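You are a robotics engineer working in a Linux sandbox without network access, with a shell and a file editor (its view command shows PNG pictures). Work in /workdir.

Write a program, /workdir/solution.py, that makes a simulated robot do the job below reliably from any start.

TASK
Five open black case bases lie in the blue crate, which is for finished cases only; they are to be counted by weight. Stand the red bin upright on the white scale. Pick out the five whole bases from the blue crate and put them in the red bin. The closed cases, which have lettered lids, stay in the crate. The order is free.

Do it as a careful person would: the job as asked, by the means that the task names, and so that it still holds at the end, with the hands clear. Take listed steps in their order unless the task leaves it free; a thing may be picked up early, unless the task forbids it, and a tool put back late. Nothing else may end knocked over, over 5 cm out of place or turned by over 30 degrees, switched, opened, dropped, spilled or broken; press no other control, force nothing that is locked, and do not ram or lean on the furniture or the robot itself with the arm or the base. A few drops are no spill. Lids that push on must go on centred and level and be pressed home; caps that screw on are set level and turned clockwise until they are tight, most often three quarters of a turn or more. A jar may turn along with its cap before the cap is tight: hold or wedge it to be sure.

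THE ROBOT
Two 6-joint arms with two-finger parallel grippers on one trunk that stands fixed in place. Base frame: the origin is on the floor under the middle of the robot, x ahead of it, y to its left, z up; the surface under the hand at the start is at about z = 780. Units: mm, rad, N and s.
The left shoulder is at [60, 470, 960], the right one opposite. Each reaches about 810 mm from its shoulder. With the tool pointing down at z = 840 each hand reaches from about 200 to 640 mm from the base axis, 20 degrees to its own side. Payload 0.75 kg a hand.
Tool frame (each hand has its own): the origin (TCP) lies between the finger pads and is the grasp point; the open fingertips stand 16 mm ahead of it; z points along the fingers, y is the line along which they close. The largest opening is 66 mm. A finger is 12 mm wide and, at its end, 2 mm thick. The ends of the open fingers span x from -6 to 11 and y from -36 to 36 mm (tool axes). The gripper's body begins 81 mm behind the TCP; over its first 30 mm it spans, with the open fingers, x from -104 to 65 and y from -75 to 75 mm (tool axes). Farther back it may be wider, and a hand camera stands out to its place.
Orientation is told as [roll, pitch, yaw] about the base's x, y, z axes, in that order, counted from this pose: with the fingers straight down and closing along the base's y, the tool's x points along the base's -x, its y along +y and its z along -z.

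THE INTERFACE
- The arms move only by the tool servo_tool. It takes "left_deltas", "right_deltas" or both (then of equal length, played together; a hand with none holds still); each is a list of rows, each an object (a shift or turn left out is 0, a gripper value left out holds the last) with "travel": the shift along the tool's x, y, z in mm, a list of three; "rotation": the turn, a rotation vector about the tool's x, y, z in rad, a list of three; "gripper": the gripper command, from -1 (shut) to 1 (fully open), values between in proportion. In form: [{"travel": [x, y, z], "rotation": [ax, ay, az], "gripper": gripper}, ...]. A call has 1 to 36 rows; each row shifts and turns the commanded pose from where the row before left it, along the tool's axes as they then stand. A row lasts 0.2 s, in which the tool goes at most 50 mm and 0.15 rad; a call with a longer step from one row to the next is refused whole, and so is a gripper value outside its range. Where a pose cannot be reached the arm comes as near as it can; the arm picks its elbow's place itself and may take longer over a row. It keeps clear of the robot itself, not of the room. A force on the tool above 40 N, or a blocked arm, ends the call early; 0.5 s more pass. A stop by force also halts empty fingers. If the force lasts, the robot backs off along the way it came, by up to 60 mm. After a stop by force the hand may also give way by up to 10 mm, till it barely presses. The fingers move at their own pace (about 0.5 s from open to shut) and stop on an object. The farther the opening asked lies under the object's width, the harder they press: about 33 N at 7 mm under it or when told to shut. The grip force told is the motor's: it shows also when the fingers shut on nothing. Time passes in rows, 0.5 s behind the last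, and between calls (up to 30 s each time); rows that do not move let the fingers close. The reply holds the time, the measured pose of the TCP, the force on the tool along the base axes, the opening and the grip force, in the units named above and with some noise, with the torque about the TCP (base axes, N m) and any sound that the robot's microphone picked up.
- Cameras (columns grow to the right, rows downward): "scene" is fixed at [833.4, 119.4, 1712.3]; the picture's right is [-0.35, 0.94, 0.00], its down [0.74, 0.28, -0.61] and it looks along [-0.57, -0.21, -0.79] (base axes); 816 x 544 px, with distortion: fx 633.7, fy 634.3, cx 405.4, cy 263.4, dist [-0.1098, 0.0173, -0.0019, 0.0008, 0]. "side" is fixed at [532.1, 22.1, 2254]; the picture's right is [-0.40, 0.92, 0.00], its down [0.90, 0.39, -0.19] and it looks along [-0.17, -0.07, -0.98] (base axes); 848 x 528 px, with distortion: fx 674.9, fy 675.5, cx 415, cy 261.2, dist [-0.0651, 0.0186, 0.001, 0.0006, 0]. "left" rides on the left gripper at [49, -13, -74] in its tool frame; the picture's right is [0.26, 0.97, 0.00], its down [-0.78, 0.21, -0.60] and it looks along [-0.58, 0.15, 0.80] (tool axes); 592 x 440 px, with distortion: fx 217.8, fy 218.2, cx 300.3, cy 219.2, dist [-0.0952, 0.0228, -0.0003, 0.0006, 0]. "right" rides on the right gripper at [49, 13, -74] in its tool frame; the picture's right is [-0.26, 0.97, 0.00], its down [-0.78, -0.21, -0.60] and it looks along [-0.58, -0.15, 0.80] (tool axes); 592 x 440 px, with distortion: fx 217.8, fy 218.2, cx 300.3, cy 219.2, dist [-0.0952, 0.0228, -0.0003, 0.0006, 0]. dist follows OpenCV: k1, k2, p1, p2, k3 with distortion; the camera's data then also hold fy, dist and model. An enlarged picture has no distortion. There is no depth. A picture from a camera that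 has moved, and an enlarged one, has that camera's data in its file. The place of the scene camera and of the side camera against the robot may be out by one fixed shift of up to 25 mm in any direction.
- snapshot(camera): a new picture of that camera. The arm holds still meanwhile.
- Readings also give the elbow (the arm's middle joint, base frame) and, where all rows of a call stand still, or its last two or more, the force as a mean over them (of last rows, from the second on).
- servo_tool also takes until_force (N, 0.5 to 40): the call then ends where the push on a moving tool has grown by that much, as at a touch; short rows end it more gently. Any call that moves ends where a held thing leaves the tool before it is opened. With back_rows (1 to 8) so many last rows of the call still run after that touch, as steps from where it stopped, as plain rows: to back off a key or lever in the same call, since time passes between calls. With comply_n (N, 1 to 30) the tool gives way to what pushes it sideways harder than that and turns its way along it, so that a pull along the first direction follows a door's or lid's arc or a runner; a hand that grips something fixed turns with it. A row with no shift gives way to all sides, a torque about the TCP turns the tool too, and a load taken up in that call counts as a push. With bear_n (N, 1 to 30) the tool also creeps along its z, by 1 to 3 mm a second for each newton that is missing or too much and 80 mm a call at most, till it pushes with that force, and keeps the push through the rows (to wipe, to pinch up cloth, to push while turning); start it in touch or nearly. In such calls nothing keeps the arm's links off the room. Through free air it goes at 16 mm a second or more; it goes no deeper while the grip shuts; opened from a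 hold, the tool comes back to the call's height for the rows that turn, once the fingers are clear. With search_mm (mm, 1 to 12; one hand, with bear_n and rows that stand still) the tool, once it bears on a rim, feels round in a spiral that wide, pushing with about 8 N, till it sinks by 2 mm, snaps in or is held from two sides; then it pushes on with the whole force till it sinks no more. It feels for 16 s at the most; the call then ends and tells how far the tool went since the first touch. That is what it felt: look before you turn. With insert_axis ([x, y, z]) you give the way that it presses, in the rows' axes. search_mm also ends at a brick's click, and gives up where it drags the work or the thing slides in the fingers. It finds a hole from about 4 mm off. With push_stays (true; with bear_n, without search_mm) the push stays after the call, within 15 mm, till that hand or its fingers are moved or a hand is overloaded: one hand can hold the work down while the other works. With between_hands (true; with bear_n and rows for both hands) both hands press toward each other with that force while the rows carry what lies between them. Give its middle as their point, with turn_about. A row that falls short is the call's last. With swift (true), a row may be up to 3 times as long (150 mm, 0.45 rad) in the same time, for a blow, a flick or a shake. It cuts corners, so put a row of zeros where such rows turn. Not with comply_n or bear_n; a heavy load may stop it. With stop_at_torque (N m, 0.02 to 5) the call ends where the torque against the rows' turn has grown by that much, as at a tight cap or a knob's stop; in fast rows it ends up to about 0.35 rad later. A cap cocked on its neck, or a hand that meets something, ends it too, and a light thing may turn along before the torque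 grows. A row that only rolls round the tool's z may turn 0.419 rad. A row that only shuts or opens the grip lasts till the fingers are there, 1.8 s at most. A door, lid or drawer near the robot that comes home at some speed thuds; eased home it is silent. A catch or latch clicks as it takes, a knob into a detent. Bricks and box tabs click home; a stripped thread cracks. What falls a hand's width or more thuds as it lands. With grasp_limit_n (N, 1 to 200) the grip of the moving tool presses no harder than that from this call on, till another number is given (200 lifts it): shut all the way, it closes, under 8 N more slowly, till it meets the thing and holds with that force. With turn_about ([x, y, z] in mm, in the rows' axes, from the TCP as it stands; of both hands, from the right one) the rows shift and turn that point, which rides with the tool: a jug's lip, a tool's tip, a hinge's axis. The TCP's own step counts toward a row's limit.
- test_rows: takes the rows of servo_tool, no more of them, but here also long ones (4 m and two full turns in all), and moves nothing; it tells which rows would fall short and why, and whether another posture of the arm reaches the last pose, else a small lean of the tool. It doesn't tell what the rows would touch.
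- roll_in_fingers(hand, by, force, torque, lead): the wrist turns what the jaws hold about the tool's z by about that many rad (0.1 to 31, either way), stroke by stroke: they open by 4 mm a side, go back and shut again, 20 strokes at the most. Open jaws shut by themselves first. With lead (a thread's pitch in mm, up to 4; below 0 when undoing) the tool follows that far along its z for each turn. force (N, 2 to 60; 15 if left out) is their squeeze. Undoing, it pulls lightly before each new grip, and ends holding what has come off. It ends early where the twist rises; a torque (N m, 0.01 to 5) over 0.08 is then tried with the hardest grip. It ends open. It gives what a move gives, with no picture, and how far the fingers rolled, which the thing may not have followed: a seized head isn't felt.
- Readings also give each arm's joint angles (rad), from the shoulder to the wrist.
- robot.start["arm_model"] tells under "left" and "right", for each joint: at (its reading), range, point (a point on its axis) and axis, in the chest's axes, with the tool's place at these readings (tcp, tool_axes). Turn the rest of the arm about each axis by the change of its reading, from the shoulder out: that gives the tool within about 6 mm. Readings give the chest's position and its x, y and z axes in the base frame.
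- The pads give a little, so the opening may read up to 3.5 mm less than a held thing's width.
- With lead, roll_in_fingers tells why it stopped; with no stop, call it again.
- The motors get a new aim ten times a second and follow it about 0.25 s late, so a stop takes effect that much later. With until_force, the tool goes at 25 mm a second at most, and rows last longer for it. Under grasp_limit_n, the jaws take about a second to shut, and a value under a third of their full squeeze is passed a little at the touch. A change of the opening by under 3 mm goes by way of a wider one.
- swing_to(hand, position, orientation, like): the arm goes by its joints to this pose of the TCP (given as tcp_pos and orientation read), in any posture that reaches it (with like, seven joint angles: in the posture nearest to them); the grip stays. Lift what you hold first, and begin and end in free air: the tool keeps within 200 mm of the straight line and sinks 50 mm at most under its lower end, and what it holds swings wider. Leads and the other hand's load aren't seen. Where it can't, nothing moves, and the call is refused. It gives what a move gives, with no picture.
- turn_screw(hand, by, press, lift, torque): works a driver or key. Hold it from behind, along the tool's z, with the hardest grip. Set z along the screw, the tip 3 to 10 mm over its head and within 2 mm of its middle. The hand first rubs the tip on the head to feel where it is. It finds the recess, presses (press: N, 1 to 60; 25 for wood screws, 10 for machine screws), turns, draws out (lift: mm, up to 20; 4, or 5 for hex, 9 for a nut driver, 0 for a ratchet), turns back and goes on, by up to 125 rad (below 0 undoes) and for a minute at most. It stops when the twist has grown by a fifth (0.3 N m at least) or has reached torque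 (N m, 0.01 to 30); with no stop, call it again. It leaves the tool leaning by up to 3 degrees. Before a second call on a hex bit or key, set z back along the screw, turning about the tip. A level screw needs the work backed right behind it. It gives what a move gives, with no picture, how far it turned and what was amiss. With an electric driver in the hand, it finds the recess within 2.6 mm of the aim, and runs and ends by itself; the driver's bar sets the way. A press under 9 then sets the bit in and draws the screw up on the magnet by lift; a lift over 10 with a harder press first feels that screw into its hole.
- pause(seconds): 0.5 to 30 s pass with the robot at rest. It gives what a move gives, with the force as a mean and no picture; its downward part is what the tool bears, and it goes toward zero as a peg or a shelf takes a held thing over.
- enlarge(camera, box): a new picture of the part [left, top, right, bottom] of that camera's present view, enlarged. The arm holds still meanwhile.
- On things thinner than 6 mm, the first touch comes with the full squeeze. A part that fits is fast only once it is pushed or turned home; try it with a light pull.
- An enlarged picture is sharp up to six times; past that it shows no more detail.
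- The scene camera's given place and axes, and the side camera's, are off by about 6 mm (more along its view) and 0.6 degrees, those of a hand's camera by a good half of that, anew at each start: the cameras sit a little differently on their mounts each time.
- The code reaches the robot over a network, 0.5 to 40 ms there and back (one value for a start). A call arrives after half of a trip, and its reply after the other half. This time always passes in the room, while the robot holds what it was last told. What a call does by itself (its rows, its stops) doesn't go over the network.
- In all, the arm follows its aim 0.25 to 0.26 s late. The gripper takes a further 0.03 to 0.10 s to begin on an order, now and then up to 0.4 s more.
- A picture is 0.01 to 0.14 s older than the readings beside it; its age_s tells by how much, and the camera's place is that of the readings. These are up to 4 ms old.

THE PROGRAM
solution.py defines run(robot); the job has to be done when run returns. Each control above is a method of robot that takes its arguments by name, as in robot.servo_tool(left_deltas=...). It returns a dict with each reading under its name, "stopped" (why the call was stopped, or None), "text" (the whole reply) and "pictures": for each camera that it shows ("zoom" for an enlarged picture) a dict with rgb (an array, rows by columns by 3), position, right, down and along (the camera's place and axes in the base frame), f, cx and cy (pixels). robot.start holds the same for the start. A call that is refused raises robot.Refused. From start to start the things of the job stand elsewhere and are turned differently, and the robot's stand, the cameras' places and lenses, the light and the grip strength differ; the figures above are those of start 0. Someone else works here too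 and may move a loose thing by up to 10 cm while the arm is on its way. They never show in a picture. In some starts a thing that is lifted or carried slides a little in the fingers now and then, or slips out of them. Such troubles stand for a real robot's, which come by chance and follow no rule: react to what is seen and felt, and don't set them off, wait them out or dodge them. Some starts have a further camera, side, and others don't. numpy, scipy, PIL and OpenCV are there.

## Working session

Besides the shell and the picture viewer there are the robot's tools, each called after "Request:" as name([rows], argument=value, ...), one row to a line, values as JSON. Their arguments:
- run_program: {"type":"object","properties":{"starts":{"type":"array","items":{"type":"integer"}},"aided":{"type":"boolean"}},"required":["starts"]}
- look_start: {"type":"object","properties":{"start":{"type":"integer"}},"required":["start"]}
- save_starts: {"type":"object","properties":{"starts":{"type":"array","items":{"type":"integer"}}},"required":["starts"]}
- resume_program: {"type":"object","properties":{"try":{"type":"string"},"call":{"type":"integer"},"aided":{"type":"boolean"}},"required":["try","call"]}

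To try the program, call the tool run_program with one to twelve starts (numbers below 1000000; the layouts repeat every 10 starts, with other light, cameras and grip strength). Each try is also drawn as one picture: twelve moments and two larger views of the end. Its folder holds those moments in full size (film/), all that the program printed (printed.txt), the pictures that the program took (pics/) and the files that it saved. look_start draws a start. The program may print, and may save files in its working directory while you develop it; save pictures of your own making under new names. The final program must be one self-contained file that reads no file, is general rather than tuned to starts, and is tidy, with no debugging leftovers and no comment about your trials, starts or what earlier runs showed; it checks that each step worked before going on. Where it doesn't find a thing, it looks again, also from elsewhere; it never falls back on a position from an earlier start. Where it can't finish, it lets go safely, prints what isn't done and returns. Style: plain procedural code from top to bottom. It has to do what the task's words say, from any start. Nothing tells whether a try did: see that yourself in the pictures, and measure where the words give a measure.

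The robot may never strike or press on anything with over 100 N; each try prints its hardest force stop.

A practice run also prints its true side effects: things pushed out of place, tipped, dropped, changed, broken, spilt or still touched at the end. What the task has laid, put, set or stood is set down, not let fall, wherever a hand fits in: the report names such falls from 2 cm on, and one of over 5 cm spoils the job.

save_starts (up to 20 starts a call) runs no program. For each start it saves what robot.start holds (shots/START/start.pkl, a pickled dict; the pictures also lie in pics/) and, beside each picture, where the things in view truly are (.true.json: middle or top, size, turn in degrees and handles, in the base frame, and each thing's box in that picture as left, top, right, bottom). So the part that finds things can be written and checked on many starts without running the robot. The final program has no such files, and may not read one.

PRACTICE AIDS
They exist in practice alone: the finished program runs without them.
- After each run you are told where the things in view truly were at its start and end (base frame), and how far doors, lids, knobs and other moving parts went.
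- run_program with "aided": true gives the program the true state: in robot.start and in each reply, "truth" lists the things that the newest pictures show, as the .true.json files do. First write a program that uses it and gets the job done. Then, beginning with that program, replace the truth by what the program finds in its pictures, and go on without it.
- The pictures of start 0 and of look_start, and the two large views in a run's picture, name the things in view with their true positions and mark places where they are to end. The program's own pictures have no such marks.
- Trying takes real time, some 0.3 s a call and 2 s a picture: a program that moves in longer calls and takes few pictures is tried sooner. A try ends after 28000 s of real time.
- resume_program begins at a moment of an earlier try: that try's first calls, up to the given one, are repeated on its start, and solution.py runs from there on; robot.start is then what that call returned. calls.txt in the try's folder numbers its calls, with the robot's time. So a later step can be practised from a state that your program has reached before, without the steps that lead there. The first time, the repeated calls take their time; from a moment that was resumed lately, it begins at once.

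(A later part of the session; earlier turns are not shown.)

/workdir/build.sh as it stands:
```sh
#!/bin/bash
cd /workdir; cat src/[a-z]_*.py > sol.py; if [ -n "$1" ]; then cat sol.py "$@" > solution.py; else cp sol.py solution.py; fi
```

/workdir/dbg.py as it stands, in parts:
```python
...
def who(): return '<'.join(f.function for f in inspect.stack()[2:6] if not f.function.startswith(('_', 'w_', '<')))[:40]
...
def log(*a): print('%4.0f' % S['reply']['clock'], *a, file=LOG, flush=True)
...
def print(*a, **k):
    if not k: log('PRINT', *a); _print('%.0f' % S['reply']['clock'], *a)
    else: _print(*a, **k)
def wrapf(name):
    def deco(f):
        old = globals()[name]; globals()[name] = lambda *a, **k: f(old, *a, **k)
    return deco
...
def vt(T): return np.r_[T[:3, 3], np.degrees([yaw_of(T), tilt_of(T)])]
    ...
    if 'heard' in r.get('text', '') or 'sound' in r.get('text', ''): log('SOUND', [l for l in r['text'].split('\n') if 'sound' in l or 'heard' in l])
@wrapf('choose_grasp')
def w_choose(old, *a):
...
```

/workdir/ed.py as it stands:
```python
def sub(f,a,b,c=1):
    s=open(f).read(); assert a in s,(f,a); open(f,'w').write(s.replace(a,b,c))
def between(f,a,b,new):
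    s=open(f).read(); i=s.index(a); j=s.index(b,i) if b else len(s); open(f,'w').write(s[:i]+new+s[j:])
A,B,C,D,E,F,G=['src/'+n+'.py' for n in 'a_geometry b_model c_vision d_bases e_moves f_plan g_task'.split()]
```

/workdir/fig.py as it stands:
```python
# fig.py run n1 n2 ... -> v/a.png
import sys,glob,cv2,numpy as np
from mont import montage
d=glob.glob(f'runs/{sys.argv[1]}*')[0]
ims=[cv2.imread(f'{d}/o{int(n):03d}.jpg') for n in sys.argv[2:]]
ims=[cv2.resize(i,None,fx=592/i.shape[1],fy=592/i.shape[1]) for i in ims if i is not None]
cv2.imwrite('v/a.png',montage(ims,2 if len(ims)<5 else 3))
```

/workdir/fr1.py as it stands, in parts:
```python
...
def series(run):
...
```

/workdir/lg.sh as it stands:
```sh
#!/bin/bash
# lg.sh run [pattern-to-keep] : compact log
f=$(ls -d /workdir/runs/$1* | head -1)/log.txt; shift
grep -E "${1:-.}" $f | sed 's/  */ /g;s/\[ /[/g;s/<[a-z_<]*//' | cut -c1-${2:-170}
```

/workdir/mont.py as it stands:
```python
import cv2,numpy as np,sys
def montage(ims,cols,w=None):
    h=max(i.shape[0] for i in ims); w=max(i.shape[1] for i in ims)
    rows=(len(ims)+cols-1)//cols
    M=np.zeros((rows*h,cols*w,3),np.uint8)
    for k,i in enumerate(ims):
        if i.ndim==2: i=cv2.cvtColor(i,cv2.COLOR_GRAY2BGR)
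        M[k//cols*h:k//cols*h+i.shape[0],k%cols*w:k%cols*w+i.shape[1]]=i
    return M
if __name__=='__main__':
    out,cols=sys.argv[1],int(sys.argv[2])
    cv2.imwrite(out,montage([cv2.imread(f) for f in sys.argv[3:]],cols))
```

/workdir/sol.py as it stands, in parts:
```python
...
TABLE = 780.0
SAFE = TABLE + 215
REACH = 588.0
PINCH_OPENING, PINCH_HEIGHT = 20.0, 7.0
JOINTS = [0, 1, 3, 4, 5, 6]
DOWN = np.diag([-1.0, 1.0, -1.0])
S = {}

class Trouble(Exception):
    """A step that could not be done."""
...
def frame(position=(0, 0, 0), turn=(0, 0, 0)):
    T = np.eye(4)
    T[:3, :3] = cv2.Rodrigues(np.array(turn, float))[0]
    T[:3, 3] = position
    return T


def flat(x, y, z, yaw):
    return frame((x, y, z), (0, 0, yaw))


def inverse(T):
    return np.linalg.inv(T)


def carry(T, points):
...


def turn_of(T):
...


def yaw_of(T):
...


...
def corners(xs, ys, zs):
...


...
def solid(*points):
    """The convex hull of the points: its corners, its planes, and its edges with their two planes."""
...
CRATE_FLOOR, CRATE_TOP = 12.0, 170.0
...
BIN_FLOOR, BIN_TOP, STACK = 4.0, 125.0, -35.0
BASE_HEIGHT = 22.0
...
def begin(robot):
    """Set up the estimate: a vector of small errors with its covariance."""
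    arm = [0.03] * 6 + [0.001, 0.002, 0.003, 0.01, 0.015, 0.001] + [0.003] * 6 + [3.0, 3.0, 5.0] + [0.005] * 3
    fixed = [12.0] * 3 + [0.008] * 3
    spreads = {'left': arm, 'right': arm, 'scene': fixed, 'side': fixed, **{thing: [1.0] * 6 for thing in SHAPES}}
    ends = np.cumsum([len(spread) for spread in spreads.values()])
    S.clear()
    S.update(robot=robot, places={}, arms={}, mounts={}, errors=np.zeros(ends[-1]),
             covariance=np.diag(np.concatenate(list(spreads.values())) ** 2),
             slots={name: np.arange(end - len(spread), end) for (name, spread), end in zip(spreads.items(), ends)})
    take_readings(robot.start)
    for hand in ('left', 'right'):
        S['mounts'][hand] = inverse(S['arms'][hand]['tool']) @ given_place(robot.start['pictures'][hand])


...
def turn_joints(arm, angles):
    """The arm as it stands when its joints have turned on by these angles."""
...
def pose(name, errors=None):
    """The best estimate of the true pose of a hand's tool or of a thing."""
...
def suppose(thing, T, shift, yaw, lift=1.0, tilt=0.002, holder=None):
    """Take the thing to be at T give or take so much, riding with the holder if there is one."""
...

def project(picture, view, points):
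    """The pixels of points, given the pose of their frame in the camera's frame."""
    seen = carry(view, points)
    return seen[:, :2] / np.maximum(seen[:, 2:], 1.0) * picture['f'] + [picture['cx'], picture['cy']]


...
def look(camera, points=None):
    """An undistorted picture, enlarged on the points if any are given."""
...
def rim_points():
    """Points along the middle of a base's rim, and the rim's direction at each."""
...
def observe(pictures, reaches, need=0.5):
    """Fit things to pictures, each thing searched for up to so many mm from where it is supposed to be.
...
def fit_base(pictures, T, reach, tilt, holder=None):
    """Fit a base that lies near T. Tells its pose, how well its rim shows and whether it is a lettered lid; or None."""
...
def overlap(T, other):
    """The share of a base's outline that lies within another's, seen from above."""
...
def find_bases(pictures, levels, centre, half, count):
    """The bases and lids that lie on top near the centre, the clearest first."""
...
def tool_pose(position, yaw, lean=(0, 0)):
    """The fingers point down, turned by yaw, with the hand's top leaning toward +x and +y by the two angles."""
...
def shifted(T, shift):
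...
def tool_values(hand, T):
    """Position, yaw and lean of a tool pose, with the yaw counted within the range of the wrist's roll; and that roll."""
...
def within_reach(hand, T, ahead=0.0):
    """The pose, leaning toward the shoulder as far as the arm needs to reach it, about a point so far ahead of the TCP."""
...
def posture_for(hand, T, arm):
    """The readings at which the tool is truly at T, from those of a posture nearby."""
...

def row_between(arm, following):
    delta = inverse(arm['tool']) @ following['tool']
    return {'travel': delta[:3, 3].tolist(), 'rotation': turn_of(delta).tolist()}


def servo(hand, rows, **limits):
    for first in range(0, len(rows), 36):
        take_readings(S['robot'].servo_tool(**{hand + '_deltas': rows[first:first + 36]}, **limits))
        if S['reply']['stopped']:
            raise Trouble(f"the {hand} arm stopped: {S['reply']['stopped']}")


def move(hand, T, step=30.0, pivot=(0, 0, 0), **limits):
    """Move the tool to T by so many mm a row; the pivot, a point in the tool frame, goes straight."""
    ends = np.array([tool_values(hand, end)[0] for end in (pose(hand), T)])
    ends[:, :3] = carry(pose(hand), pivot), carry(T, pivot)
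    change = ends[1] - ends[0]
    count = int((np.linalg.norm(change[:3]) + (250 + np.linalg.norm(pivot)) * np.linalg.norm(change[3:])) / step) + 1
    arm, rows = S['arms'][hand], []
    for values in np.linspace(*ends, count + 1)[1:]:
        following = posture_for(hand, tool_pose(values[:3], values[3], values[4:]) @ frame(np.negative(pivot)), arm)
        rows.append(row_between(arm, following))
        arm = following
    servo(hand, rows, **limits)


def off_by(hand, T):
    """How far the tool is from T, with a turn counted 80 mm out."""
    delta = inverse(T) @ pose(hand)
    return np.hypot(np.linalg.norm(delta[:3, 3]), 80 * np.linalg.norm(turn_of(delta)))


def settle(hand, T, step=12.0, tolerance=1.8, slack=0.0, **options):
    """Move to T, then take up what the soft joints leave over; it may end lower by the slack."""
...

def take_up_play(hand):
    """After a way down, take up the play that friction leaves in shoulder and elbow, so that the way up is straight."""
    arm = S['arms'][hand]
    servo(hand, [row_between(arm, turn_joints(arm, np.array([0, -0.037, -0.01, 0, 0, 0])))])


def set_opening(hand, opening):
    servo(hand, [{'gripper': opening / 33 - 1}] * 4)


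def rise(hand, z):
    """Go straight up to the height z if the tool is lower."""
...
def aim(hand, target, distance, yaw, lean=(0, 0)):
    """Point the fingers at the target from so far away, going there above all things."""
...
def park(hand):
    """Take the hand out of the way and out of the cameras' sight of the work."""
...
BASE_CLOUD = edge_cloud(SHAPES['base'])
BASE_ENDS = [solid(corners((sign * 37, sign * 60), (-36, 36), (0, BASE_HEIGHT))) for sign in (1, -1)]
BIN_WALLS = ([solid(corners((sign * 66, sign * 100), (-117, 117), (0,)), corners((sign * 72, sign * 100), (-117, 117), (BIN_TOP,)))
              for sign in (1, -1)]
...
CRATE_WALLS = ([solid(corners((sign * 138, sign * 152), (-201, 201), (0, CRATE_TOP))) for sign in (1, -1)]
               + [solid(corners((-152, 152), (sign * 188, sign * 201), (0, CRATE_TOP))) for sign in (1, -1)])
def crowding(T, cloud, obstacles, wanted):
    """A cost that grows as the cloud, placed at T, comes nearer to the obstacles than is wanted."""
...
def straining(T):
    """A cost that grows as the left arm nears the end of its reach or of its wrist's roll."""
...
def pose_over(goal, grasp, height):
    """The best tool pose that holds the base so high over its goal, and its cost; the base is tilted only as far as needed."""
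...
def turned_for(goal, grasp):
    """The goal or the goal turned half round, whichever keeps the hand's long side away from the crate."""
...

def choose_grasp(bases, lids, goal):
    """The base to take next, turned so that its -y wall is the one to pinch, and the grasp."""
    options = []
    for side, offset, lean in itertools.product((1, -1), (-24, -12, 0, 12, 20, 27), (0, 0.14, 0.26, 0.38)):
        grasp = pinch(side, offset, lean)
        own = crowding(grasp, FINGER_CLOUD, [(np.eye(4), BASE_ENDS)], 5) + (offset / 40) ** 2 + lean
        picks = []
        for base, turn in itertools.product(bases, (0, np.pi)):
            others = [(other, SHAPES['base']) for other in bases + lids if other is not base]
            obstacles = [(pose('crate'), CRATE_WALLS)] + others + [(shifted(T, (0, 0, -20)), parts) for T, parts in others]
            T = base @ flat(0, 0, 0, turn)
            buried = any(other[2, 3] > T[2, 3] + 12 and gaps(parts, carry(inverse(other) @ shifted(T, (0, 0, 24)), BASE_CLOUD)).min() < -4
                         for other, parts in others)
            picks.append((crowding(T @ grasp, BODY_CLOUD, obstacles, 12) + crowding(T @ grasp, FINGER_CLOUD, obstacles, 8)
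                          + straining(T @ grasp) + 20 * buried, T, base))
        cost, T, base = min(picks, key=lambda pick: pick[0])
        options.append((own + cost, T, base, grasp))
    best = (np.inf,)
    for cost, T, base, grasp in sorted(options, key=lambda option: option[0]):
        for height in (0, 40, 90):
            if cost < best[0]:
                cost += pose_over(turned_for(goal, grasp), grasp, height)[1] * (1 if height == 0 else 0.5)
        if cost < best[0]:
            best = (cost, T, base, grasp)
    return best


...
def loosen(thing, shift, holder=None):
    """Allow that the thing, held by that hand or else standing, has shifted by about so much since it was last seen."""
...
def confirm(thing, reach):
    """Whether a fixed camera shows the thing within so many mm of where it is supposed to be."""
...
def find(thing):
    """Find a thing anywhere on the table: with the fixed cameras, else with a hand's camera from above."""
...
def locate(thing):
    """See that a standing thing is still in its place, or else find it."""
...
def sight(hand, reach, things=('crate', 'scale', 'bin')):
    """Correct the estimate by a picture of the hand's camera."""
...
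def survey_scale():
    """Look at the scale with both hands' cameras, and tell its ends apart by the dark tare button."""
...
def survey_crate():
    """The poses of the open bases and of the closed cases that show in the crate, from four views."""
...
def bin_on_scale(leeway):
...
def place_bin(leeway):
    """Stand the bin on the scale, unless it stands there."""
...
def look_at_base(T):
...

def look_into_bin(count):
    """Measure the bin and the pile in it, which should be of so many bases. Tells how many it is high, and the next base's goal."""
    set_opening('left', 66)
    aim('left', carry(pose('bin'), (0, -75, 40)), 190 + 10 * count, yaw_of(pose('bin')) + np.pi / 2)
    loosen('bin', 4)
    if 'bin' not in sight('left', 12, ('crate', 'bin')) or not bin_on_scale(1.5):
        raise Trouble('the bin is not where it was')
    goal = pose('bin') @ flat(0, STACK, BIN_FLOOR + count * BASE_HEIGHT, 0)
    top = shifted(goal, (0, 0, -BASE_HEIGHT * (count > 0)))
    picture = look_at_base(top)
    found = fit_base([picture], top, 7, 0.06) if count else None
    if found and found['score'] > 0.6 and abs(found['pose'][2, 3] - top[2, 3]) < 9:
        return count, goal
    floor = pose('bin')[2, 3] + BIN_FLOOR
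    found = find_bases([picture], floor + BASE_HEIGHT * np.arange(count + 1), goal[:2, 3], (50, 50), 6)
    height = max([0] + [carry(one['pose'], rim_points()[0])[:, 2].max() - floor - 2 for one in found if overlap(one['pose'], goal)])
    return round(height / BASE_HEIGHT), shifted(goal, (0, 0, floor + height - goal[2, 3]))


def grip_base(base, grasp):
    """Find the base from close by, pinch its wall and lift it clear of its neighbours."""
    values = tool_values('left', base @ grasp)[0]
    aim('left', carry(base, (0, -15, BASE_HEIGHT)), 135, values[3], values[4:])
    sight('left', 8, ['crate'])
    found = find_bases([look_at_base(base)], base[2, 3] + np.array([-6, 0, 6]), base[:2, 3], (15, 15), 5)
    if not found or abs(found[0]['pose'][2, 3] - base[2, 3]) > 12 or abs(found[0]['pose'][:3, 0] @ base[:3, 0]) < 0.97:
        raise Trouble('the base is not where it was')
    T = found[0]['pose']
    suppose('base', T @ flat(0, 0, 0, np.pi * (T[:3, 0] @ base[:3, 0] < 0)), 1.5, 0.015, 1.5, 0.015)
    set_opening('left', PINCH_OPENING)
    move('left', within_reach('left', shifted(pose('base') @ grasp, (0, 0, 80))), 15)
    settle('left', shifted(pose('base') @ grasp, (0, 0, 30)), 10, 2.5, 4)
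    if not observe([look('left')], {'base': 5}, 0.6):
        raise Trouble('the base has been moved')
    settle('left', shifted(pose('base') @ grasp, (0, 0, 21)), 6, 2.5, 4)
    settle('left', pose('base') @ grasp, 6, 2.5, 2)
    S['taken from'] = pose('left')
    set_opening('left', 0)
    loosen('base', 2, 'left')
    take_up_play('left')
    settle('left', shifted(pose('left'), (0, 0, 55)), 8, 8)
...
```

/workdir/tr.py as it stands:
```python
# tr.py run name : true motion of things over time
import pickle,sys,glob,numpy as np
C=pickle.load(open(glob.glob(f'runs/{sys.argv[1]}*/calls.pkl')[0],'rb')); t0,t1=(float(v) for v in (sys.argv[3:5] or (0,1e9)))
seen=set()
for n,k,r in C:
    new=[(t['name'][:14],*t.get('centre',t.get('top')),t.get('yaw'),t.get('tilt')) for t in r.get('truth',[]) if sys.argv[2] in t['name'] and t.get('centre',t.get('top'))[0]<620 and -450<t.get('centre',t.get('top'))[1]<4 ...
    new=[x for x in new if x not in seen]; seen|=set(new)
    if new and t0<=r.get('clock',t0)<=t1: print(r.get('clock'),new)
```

```bash
cd /workdir; ./lg.sh 013_start3 'found|CHOOSE|check_hold|SOUND|open left 0|fit_base|grip_base.*base [0-9N]|find_bases' | awk '$1<400' | head -70;  python3 tr.py 013_start1 "card case"; ./lg.sh 013_start1 'CHOOSE|SOUND|open left 0|found'
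```

```text
 146 pics [30, 32, 34, 36] find_bases survey_crate 6
 146 found base [65.8 -110.9 7.9 0.5 1.2] 2.32 p1 TE[0.6 -0.9 -4.1] t0
 146 found base [-65. -110.4 8.4 -0.4 1.4] 1.89 p1 TE[0.2 -0.6 -3.6] t0
 146 found base [66.8 10.7 33.3 3. 0.9] 1.80 p1 TE[0.6 -0.3 -3.7] t0
 146 found base [-70. 9.2 10. 0.4 1.7] 1.44 p3 TE[0.4 0.2 -2. ] t0
 146 found base [-66.9 107.9 15.7 3.2 2.5] 0.85 p6 TE[1.1 -0.5 2.7] t1
 146 found lid [59.3 121.1 32.6 0.2 10.4] 0.62 p30 TE[-7.2 108.2 -4.6] t0
 189 pics [38] find_bases look_into_bin 0
 189 CHOOSE 11.7 [66.7 10.8 33.2 -0.3 -0.8 3. ] grasp [27. -36.7 7. ] [-0. -21.8 -0. ]
 216 pics [40] find_bases grip_base 1
 216 found base [66.1 12. 35.5 3.1 0.3] 0.98 p4 TE[0.1 0.9 -1.5] t0
 228 pic 41 left grip_base | base 88/104 d[-0.5 -2. 2.8 0.4 -0.2 -0.7] at[533.4 207.1 818.2 2.1 0.6] TE[-0.5 0.2 -0.4] t0
 232 SOUND ['heard: pop']
 232 open left 0 1.0 33.0
 236 pic 42 left check_hold | base 52/56 d[-0.1 -1.7 -0.2 3.8 4.1 -3.6] at[533.7 204.1 871. -1.2 5.7] TE[-0.3 0.3 -0.6] t1
 249 pic 43 left check_hold | base 55/57 d[0.1 -0.9 -1.1 -1.5 -3.6 2.5] at[363.2 -89.2 996.9 -88. 12.3] TE[-3. 2.1 -4.4] t12
 260 pic 44 left check_hold | base 57/58 d[-0.1 2.1 0.4 -4.2 1.3 2.8] at[369.7 -89.7 844.4 -87. 3.9] TE[1.1 3.4 -3.8] t3
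 284 pic 46 fit_base look_into_bin [364.5 -93.2 803.4 -91.6 0.7] 0.76 TE[-0.9 2.8 -0.7] t0
 284 CHOOSE 9.6 [-70.5 9.1 10.2 0.1 1.7 0.4] grasp [27. -36.7 7. ] [0. -14.9 -0. ]
 302 pics [48] find_bases grip_base 0
 338 pics [54, 56, 58, 60] find_bases survey_crate 5
 338 found base [66.2 -109.4 10.6 0.8 2.2] 2.12 p1 TE[0.8 0.5 -1.4] t0
 338 found base [-70.4 9. 9.6 0.5 2.2] 1.89 p3 TE[0. 0.1 -2.4] t0
 338 found base [-64. -109.2 11.1 0.1 1.2] 1.55 p1 TE[1. 0.6 -0.9] t0
 338 found lid [59.2 121.8 33.7 0.5 9.9] 0.73 p30 TE[127.9 11.9 19.5] t1
 338 found lid [51.9 22.9 24.9 2.5 10.9] 0.55 p15 TE[121.4 11.8 12.7] t0
 381 pic 62 fit_base look_into_bin [364.1 -92.6 802.9 -91.5 0.9] 0.73 TE[-1.5 3.1 -0.5] t0
 381 CHOOSE 8.4 [-70.4 9.1 9.5 -0.3 2.2 0.5] grasp [27. -36.7 7. ] [0. -14.9 -0. ]
 398 pics [64] find_bases grip_base 0
0.0 [('card case', 466.0, 271.0, 803.0, 2.0, 0), ('card case', 466.0, 364.0, 829.0, 1.0, 0)]
2.3 [('card case', 467.0, 365.0, 804.0, -1.0, 0)]
234.0 [('card case', 467.0, 364.0, 830.0, 1.0, 1), ('card case', 466.0, 365.0, 803.0, -1.0, 0)]
389.8 [('card case', 467.0, 271.0, 803.0, 2.0, 0)]
463.3 [('card case', 466.0, 364.0, 830.0, 1.0, 1)]
464.0 [('card case', 468.0, 364.0, 832.0, 1.0, 3), ('card case', 467.0, 365.0, 803.0, -1.0, 0)]
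466.0 [('card case', 476.0, 365.0, 829.0, 2.0, 0), ('card case', 469.0, 364.0, 803.0, 0.0, 0)]
 153 found base [62.2 -108.5 12.3 0.3 1.7] 1.57 p1 TE[-2.9 1.1 0.3] t0
 153 found base [-62.4 -109.6 9.7 0.4 1.7] 1.34 p1 TE[2.3 0.2 -2.3] t0
 153 found base [66.2 10.8 32.1 3. 1. ] 1.21 p1 TE[-1. -0.3 -4.9] t0
 153 found base [-67.8 9.3 9.8 0.5 1.2] 1.03 p3 TE[2.1 0.2 -2.2] t0
 153 found lid [57.4 123.1 28.3 0.6 12.5] 0.89 p28 TE[-9.8 109.7 -9. ] t0
 153 found base [-65.3 108.1 14.3 3.5 2.8] 0.86 p6 TE[2.9 -0.3 1.3] t1
 196 CHOOSE 0.9 [61.8 -109.2 12. 0.5 2.7 -179.7] grasp [12. -36.7 7. ] [0. -0. -0.]
 218 found base [66.8 -109.1 10.6 0. 1.1] 1.00 p4 TE[1.7 0.8 -1.4] t0
 234 SOUND ['heard: pop']
 234 open left 0 1.1 31.8
 284 CHOOSE 0.0 [65.7 9.9 31.8 1.4 0.4 -176.9] grasp [0. -36.7 7. ] [-0. -0. -0.]
 299 found base [67.9 11.3 36.1 2.9 0.9] 0.69 p1 TE[0.8 0.2 -0.9] t0
 314 open left 0 0.9 31.9
 364 CHOOSE 0.3 [-68.3 8.1 9.5 0.7 -1. 0.5] grasp [12. -36.7 7. ] [0. -0. -0.]
 373 found base [-69.9 9.9 10.4 0.5 0.2] 0.69 p6 TE[0. 0.9 -1.6] t0
 390 open left 0 0.8 31.8
 436 CHOOSE 0.1 [-65.9 107. 14.2 2.6 0.9 3.6] grasp [0. -36.7 7. ] [-0. -0. -0.]
 445 found base [-68.9 108.2 12.3 3.3 0.9] 0.69 p6 TE[-0. 0.2 -1.7] t1
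 463 open left 0 1.2 31.8
 509 CHOOSE 0.9 [-62.7 -110.7 9.7 2.1 1.7 -179.5] grasp [0. -36.7 7. ] [0. -21.8 -0. ]
 524 found base [-64.3 -109.3 10.2 0.1 0.8] 0.74 p10 TE[0.7 0.6 -1.8] t0
 538 open left 0 0.8 32.2
 600 found lid [68.6 123.6 31.3 1. 11.4] 0.70 p28 TE[143.2 412.4 9.1] t0
```

```bash
cd /workdir && python3 fig.py 013_start3 48 47 42 44
```

```text
(no output)
```

View /workdir/v/a.png

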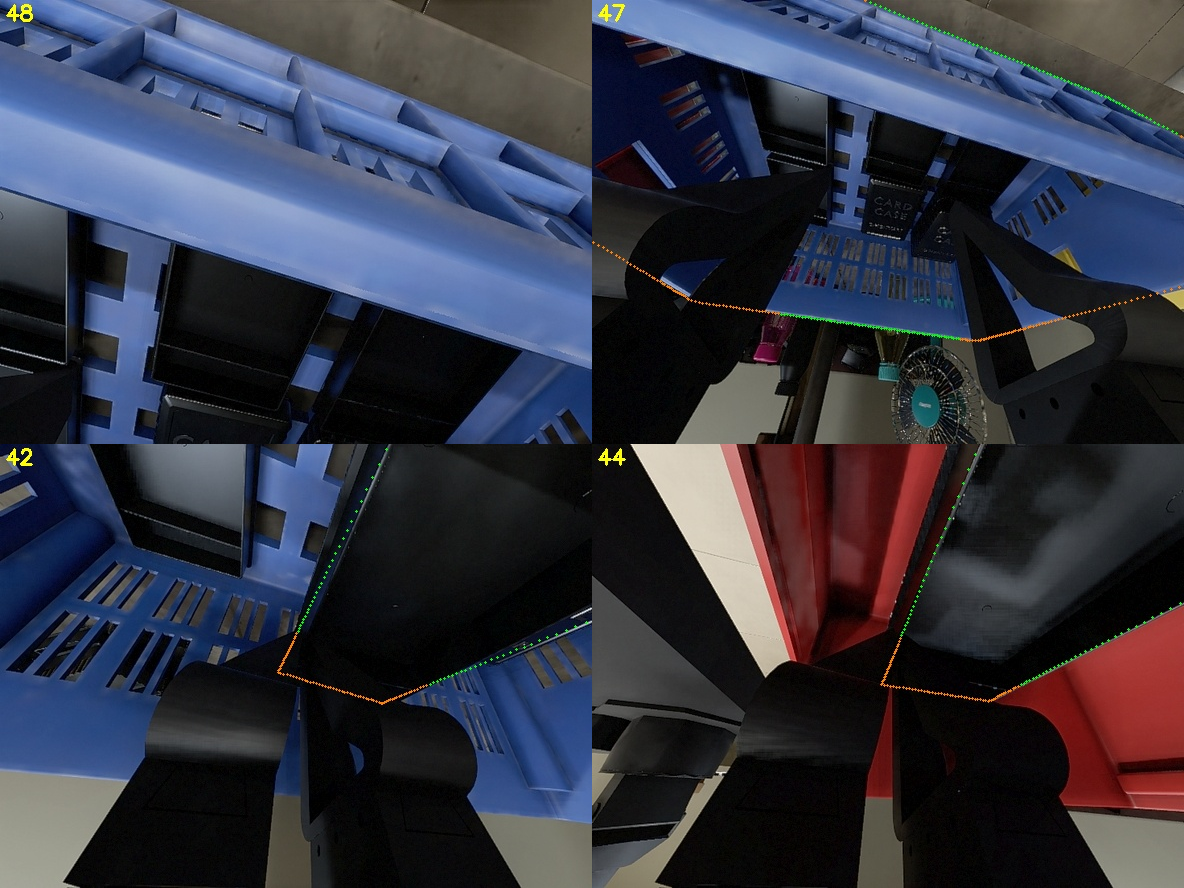

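View /workdir/runs/013_start1/film.png

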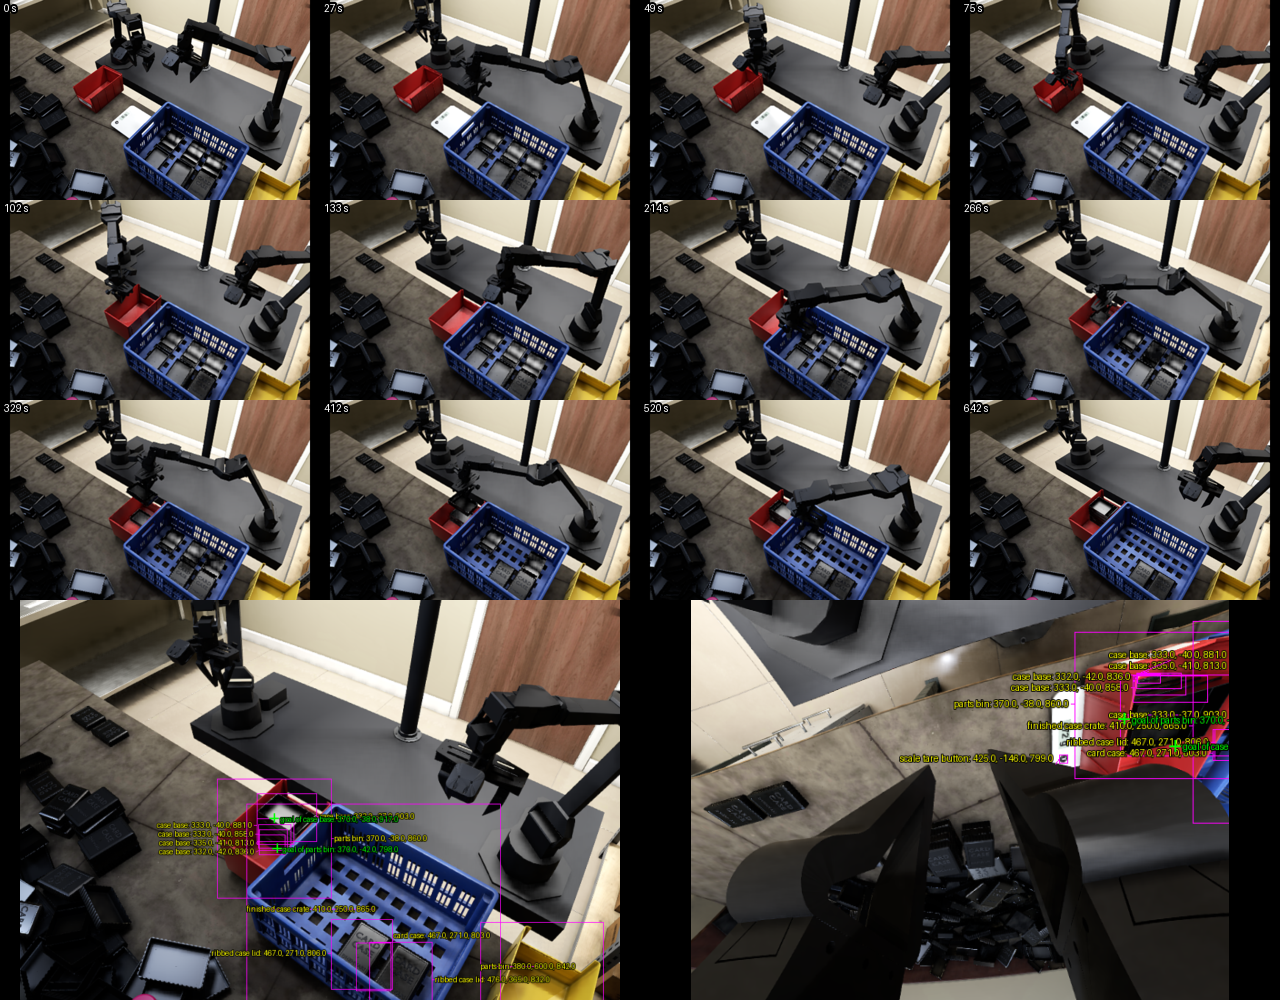

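```bash
cd /workdir && cat > fr2.py <<'E'
from fr1 import *
np.set_printoptions(precision=1,suppress=True,linewidth=200,formatter={'float':lambda v:'%5.1f'%v})
for run in sys.argv[1:]:
  o=series(run)
  for h in o:
    L=o[h]; lag=np.array([x[2] for x in L]); last=np.array([x[3] for x in L]); act=np.array([x[4] for x in L]); n=np.array([x[1] for x in L])
    print(run,h,len(L))
    for j in range(6):
        r=[]
        for sg in (1,-1):
            for lo,hi in ((0.1,1.2),(1.2,99)):
                m=(sg*last[:,j]>lo)&(sg*last[:,j]<hi)&(sg*act[:,j]>0.7)&(n>1)
                r.append('%5.1f±%.1f(%2d)'%(np.median(lag[m,j]),lag[m,j].std(),m.sum()) if m.any() else ' '*13)
        print('  j',j,'+slow',r[0],'+fast',r[1],'-slow',r[2],'-fast',r[3])
E
python3 fr2.py 012_start0 013_start1 013_start3 | grep -v 'j [03]'; ./lg.sh 013_start1 'mv.*(grip_base|move_base)' | awk '$1>445 && $1<500'
```

```text
012_start0 left 213
  j 1 +slow   0.1±0.3(44) +fast   0.7±0.3(33) -slow  -1.9±0.4(29) -fast  -1.0±0.3(25)
  j 2 +slow   0.8±0.4(40) +fast   0.9±0.4(28) -slow   0.2±0.4(22) -fast  -0.4±0.8(49)
  j 4 +slow  -0.1±0.4(44) +fast   0.3±0.4(32) -slow  -0.3±0.3(35) -fast  -0.4±0.3(32)
  j 5 +slow   0.8±0.4(36) +fast   1.1±0.7(28) -slow   0.5±0.5(29) -fast   0.5±0.3(40)
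012_start0 right 24
  j 1 +slow   0.5±0.2( 6) +fast   0.5±0.2( 4) -slow  -1.6±0.6( 5) -fast  -0.4±0.1( 2)
  j 2 +slow   0.5±0.0( 3) +fast   0.5±0.2( 3) -slow  -0.8±0.3( 4) -fast  -1.0±0.2( 4)
  j 4 +slow   0.6±0.1( 3) +fast   0.6±0.2( 3) -slow  -0.1±0.3( 3) -fast  -0.5±0.3( 3)
  j 5 +slow   0.6±0.2( 2) +fast   0.9±0.3( 4) -slow   0.4±0.0( 1) -fast   0.1±0.2( 4)
013_start1 left 146
  j 1 +slow   0.6±0.3(39) +fast   0.8±0.3(18) -slow  -1.7±0.5(34) -fast  -0.6±0.4( 6)
  j 2 +slow   0.6±0.3(23) +fast   0.4±0.6(15) -slow  -0.1±0.4(21) -fast  -0.4±0.7(20)
  j 4 +slow  -0.4±0.2(24) +fast  -0.1±0.4(22) -slow  -0.6±0.4(28) -fast  -0.6±0.2(17)
  j 5 +slow   0.5±0.4(17) +fast   0.5±0.2(14) -slow  -0.2±0.3(13) -fast  -0.0±0.4(17)
013_start1 right 26
  j 1 +slow   0.4±0.2( 4) +fast   0.6±0.3( 5) -slow  -1.0±0.4( 3) -fast  -1.0±0.6( 2)
  j 2 +slow   0.1±0.1( 3) +fast   0.5±0.6( 4) -slow  -0.9±0.0( 2) -fast  -0.9±0.4( 5)
  j 4 +slow   0.6±0.2( 4) +fast   0.5±0.3( 4) -slow  -0.4±0.3( 3) -fast   0.1±0.3( 3)
  j 5 +slow   0.4±0.2( 3) +fast   0.5±0.2( 4) -slow  -0.1±0.0( 1) -fast   0.1±0.4( 5)
013_start3 left 117
  j 1 +slow  -0.1±0.2( 8) +fast   0.4±0.3(24) -slow  -1.6±0.7(17) -fast  -1.2±0.5(26)
  j 2 +slow   0.5±0.4( 8) +fast   0.4±0.2(26) -slow  -0.1±0.4( 7) -fast  -0.6±0.6(29)
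  j 4 +slow  -0.2±0.4( 6) +fast   0.4±0.3(27) -slow  -0.2±0.2(28) -fast  -0.7±0.2( 9)
  j 5 +slow   0.4±0.2(10) +fast   0.3±0.2(12) -slow  -0.1±0.2(30) -fast  -0.2±0.2(29)
013_start3 right 28
  j 1 +slow   0.3±0.2( 5) +fast   0.3±0.2( 5) -slow  -1.6±0.4( 4) -fast  -0.4±0.2( 2)
  j 2 +slow   0.2±0.4( 6) +fast   0.2±0.2( 3) -slow  -0.7±0.1( 4) -fast  -0.6±0.6( 4)
  j 4 +slow   0.2±0.1( 2) +fast   0.4±0.4( 5) -slow  -0.3±0.2( 6) -fast  -0.3±0.1( 2)
  j 5 +slow   0.4±0.0( 1) +fast   0.3±0.2( 3) -slow   0.4±0.1( 2) -fast   0.1±0.2( 3)
 453 mv l grip_base [348. 319. 896.] d62 err [3.3 -0.5 3.3 0. -0.5 0.2] F [3. -1. 6.] q3 2.09
 455 mv l settle [348. 319. 846.] d53 err [-1. -0.6 0.2 -0.2 -0.1 0.3] F [3. -1. 8.] q3 2.17
 458 mv l settle [348. 319. 838.] d7 err [-3.2 0.8 -2.4 0.1 0.6 -0.1] F [-6. 2. 4.] q3 2.17
 459 mv l settle [348. 319. 836.] d3 err [-1.8 0.8 -1.2 0.3 0.3 -0.1] F [-10. 6. 3.] q3 2.17
 460 mv l settle [348. 319. 817.] d17 err [5.1 -3.1 4.2 -0.4 -0.9 -0.2] F [0. -1. 5.] q3 2.17
 461 mv l settle [348. 319. 817.] d7 err [3. -2.2 0.4 -0.2 -0.4 -0.2] F [1. -2. 5.] q3 2.18
 462 mv l settle [348. 319. 817.] d4 err [-2.1 0.6 -2.6 0.1 0.3 0. ] F [5. -3. 1.] q3 2.19
 466 mv l settle [348. 320. 873.] d55 err [-1. 1.1 -0.4 -0.3 -0.4 -0.1] F [-0. 2. -11.] q3 2.14
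 470 mv l move_base [367. 287. 1003.] d135 err [2.4 -0. -1.1 0. 0. 0.1] F [-0. 1. -10.] q3 1.75
 476 mv l move_base [294. 131. 1011.] d174 err [-4.5 4.5 9. -0.1 -1.3 0.7] F [-7. 11. -4.] q3 1.64
 479 mv l move_base [294. -39. 1001.] d176 err [4.2 -3.4 0.3 0.1 -0.3 -0.3] F [-11. 27. -10.] q3 0.69
 482 mv l settle [295. -39. 999.] d6 err [-0.1 -1.5 -16.2 1.3 0.9 -0.2] F [13. -29. 6.] q3 0.74
 483 mv l settle [295. -39. 991.] d8 err [-0.6 0.2 -2.4 0.5 -0.1 0.1] F [13. -31. 6.] q3 0.78
 485 mv l settle [296. -40. 962.] d26 err [-2.5 0.2 18.6 -1.8 -1. 0. ] F [-12. 27. -9.] q3 0.76
 486 mv l settle [296. -40. 962.] d19 err [-0.7 0.5 2.1 -0.1 -0.1 -0.2] F [-7. 14. -2.] q3 0.75
 488 mv l settle [297. -41. 924.] d40 err [-0.2 -0.7 -1.4 0.2 -0.1 -0.1] F [-13. 28. -6.] q3 0.73
 492 mv l settle [296. -40. 900.] d22 err [-0.5 0.6 -9.8 0.8 0.6 0.6] F [12. -26. 6.] q3 0.86
 493 mv l settle [296. -40. 887.] d3 err [0.1 0. 2.1 -0. 0.2 0.1] F [10. -24. 8.] q3 0.89
 497 mv l move_base [297. -41. 924.] d27 err [1.5 -0.3 11.7 -1.6 -0.8 -0.4] F [-4. 12. -7.] q3 0.76
 498 mv l move_base [296. -40. 962.] d26 err [1.3 0.2 -12.1 1.2 0.9 -0. ] F [0. 3. -9.] q3 0.72
```

```bash
cd /workdir && python3 - <<'E'
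from ed import *
sub(A,"JOINTS = [0, 1, 3, 4, 5, 6]\n","JOINTS = [0, 1, 3, 4, 5, 6]\nPLAY = np.radians([0.12, 0.95, 0.35, 0.15, 0.2, 0.2])\n")
sub(B,"places={}, arms={}, mounts={},","places={}, arms={}, mounts={}, play={}, failed=[],")
between(E,'def row_between','def servo(','''def rows_between(arm, following):
    """The fewest rows that lead from one posture to a nearby one."""
    whole = inverse(arm['tool']) @ following['tool']
    count = int(max(np.linalg.norm(whole[:3, 3]) / 45, np.linalg.norm(turn_of(whole)) / 0.14)) + 1
    poses = [frame(share * whole[:3, 3], share * turn_of(whole)) for share in np.linspace(0, 1, count + 1)]
    steps = [inverse(T) @ after for T, after in zip(poses, poses[1:])]
    return [{'travel': step[:3, 3].tolist(), 'rotation': turn_of(step).tolist()} for step in steps]


''')
between(E,'def move(','def off_by','''def move(hand, T, step=30.0, pivot=(0, 0, 0), **limits):
    """Move the tool to T by so many mm a row; the pivot, a point in the tool frame, goes straight.

    Friction makes each joint trail its command as if it had play, so the command leads by that much."""
    ends = np.array([tool_values(hand, end)[0] for end in (pose(hand), T)])
    ends[:, :3] = carry(pose(hand), pivot), carry(T, pivot)
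    change = ends[1] - ends[0]
    count = int((np.linalg.norm(change[:3]) + (250 + np.linalg.norm(pivot)) * np.linalg.norm(change[3:])) / step) + 1
    arm, lead, rows = S['arms'][hand], S['play'].pop(hand, np.zeros(6)), []
    for values in np.linspace(*ends, count + 1)[1:]:
        following = posture_for(hand, tool_pose(values[:3], values[3], values[4:]) @ frame(np.negative(pivot)), arm)
        next_lead = np.clip(lead + 10 * (following['angles'] - arm['angles']), -PLAY, PLAY)
        rows += rows_between(turn_joints(arm, lead), turn_joints(following, next_lead))
        arm, lead = following, next_lead
    servo(hand, rows, **limits)
    S['play'][hand] = np.clip(lead + arm['angles'] - S['arms'][hand]['angles'], -PLAY, PLAY)


''')
between(E,'def take_up_play','def set_opening','')
s=open(G).read()
import re
s=re.sub(r" +take_up_play\('\w+'\)\n","",s); open(G,'w').write(s)
sub(B,'def project(','''def unsettle(thing, spreads):
    """Allow that the thing has moved by about so much along and about its own axes."""
    S['covariance'][S['slots'][thing], S['slots'][thing]] += np.square(spreads)


def project(''')
between(F,'def choose_grasp','    options = []','''def neighbours(base, things):
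    """The crate's walls and the things that reach higher than the base's underside, as obstacles."""
    others = [T for T in things if T is not base and T[2, 3] > base[2, 3] - 12]
    return [(pose('crate'), CRATE_WALLS)] + [(flat(*T[:3, 3], yaw_of(T)), BASE_COLUMN) for T in others]


def way_clear(base, obstacles):
    """The small level shift that gives a base the most room to rise."""
    return min(corners(range(-5, 6), range(-4, 5, 2), (0,)),
               key=lambda shift: crowding(shifted(base, shift), BASE_CLOUD, obstacles, 7) + shift @ shift / 100)


def choose_grasp(bases, lids, goal):
    """The base to take next, also as turned so that its -y wall is the one to pinch, and the grasp."""
''')
sub(F,"BIN_WALLS = (","BASE_COLUMN = [solid(corners((-63, 63), (-40.5, 40.5), (-60, BASE_HEIGHT)))]\nBIN_WALLS = (")
sub(F,"+ straining(T @ grasp) + 20 * buried, T, base))","+ straining(T @ grasp) + 20 * buried + 12 * failures, T, base))")
sub(F,"            picks.append((","            failures = sum(np.linalg.norm((T - other)[:3, 3]) < 20 and (T @ grasp)[:3, 1] @ way > 0.8 for other, way in S['failed'])\n            picks.append((")
between(G,'def look_into_bin',None,'''def look_into_bin(count):
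    """Measure the bin, and the pile in it that should be of so many bases. Tells how high the pile is."""
    set_opening('left', 66)
    aim('left', carry(pose('bin'), (0, -75, 40)), 190 + 10 * count, yaw_of(pose('bin')) + np.pi / 2)
    loosen('bin', 4)
    if 'bin' not in sight('left', 12, ('crate', 'bin')) or not bin_on_scale(1.5):
        raise Trouble('the bin is not where it was')
    top = on_pile(max(count - 1, 0) * BASE_HEIGHT)
    picture = look_at_base(top)
    found = fit_base([picture], top, 7, 0.06) if count else None
    if found and found['score'] > 0.6 and abs(found['pose'][2, 3] - top[2, 3]) < 9:
        return count * BASE_HEIGHT
    floor = on_pile(0)[2, 3]
    found = find_bases([picture], floor + BASE_HEIGHT * np.arange(count + 1), top[:2, 3], (50, 50), 6)
    return max([0] + [carry(one['pose'], rim_points()[0])[:, 2].max() - floor for one in found if overlap(one['pose'], top)])


def grip_base(base, grasp, obstacles):
    """Find the base from close by, pinch its wall and lift it clear of its neighbours."""
    set_opening('left', 66)
    T = tool_pose(base[:3, 3], tool_values('left', base @ grasp)[0][3]) @ frame((-10, 10, 0))
    aim('left', T[:3, 3], SAFE - T[2, 3], tool_values('left', T)[0][3])
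    sight('left', 8, ['crate'])
    found = find_bases([look_at_base(base)], base[2, 3] + np.array([-6, 0, 6]), base[:2, 3], (15, 15), 5)
    if not found or abs(found[0]['pose'][2, 3] - base[2, 3]) > 12 or abs(found[0]['pose'][:3, 0] @ base[:3, 0]) < 0.97:
        raise Trouble('the base is not where it was')
    T = found[0]['pose']
    suppose('base', T @ flat(0, 0, 0, np.pi * (T[:3, 0] @ base[:3, 0] < 0)), 1.5, 0.015, 2.5, 0.015)
    set_opening('left', PINCH_OPENING)
    T = pose('base') @ grasp
    move('left', within_reach('left', shifted(T, (0, 0, SAFE - T[2, 3]))), 20)
    move('left', within_reach('left', shifted(T, (0, 0, 80))), 15)
    settle('left', shifted(T, (0, 0, 32)), 10, 3, 4)
    if not observe([look('left')], {'base': 5}, 0.6):
        raise Trouble('the base has been moved')
    settle('left', shifted(pose('base') @ grasp, (0, 0, 21)), 6, 3, 4)
    settle('left', pose('base') @ grasp, 6, 2.5, 2)
    S['taken from'] = pose('left')
    shift = way_clear(pose('base'), obstacles)
    set_opening('left', 0)
    suppose('base', pose('left') @ inverse(grasp), 1, 0.015, 1, 0.02, 'left')
    move('left', shifted(S['taken from'], shift + (0, 0, 2)), 2)
    move('left', shifted(S['taken from'], shift + (0, 0, 55)), 8)


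def check_hold(picture):
    """See that the base is in the fingers, and how it hangs there. Returns the tool's pose in the base's frame."""
    for reach in (6, 16):
        unsettle('base', reach * np.array([0.3, 0, 0.3, 0, 0.008, 0]))
        if observe([picture], {'base': reach}, 0.7):
            break
    else:
        if S['reply']['left_grip_width'] < HELD_WIDTH:
            raise Trouble('the base is not in the hand')
    return inverse(pose('base')) @ pose('left')


def bring_base(height):
    """Carry the held base over the crate to the bin, and set it down on a pile of that height."""
    grasp = check_hold(look('left'))
    inward = 0.2 * (pose('crate') - pose('base'))[:3, 3] * (1, 1, 0)
    move('left', within_reach('left', shifted(pose('left'), inward + (0, 0, TABLE + CRATE_TOP + 32 - pose('base')[2, 3]))), 15)
    goal = turned_for(on_pile(height), grasp)
    top = TABLE + CRATE_TOP + 22 - goal[2, 3]
    over_bin = pose_over(goal, grasp, top)[0]
    move('left', shifted(over_bin, (0, 170, 10)), 25)
    move('left', over_bin, 20)
    picture = look('left')
    grasp = check_hold(picture)
    if not observe([picture], {'bin': 5}, 0.4) and not confirm('bin', 6):
        raise Trouble('the bin has been moved')
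    way = []
    for gap in (top, *[gap for gap in (110, 70, 35, 14, 0) if gap < top - 15]):
        way.append(pose_over(turned_for(on_pile(height), grasp), grasp, gap)[0])
        settle('left', way[-1], 8, 3, 8 if gap else 3)
        if gap == 35:
            grasp = check_hold(look('left'))
    set_opening('left', PINCH_OPENING)
    del S['places']['base']
    for T in way[-3::-1]:
        move('left', T, 12)


def let_go_of_base():
    """Take the left hand up, empty. A base that it holds is left in the bin if it is there already, else put back."""
    if S['places'].get('base', (None,))[0] and S['reply']['left_grip_width'] > HELD_WIDTH:
        if (abs(carry(inverse(pose('bin')), pose('base')[:3, 3])) > (40, 100, BIN_TOP - 10)).any():
            rise('left', SAFE)
            move('left', within_reach('left', shifted(S['taken from'], (0, 0, SAFE - S['taken from'][2, 3]))), 20)
            move('left', shifted(S['taken from'], (0, 0, 6)), 10)
    S['places'].pop('base', None)
    set_opening('left', PINCH_OPENING)
    rise('left', SAFE)


def fill_bin():
    """Move bases until five are piled up in the bin or the crate shows no more. Tells how many were moved."""
    moved, count, bases = 0, 0, []
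    for _ in range(9):
        try:
            height = look_into_bin(count)
            count = round(height / BASE_HEIGHT)
            if count == moved == 5:
                break
            if not bases:
                bases, lids = survey_crate()
            if not bases:
                break
            cost, T, base, grasp = choose_grasp(bases, lids, on_pile(height))
            S['failed'].append((T, (T @ grasp)[:3, 1]))
            grip_base(T, grasp, neighbours(base, bases + lids))
            bring_base(height)
            S['failed'].pop()
            bases = [other for other in bases if other is not base]
            moved, count = moved + 1, count + 1
        except Trouble as trouble:
            print('Looking again, since', trouble)
            bases = []
            let_go_of_base()
            park('left')
            locate('crate')
            place_bin(1.5)
    return moved


def run(robot):
    begin(robot)
    park('left')
    park('right')
    set_opening('left', 0)
    for thing in ('crate', 'scale', 'bin'):
        find(thing)
    survey_scale()
    place_bin(1)
    count = fill_bin()
    park('left')
    print(f'{count} bases lie in the bin.')
''')
sub(G,'def look_into_bin','''def on_pile(height):
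    """The pose of a base that lies across the bin, so high above its floor."""
    return pose('bin') @ flat(0, STACK, BIN_FLOOR + height, 0)


def look_into_bin''')
sub(A,"PINCH_OPENING, PINCH_HEIGHT = 20.0, 7.0","PINCH_OPENING, PINCH_HEIGHT, HELD_WIDTH = 20.0, 7.0, 0.35")
sub('dbg.py',"@wrapf('choose_grasp')","@wrapf('way_clear')\ndef w_clear(old, *a):\n    r = old(*a); log('clear', r); return r\n@wrapf('pose_over')\ndef w_over(old, goal, grasp, h):\n    r = old(goal, grasp, h)\n    if 'choose' not in who(): log('over %.0f cost %.1f' % (h, r[1]), 'base', vt(inverse(pose('bin')) @ r[0] @ inverse(grasp)))\n    return r\n@wrapf('choose_grasp')")
E
./build.sh dbg.py; python3 -c "import sol"
```

```text
(no output)
```

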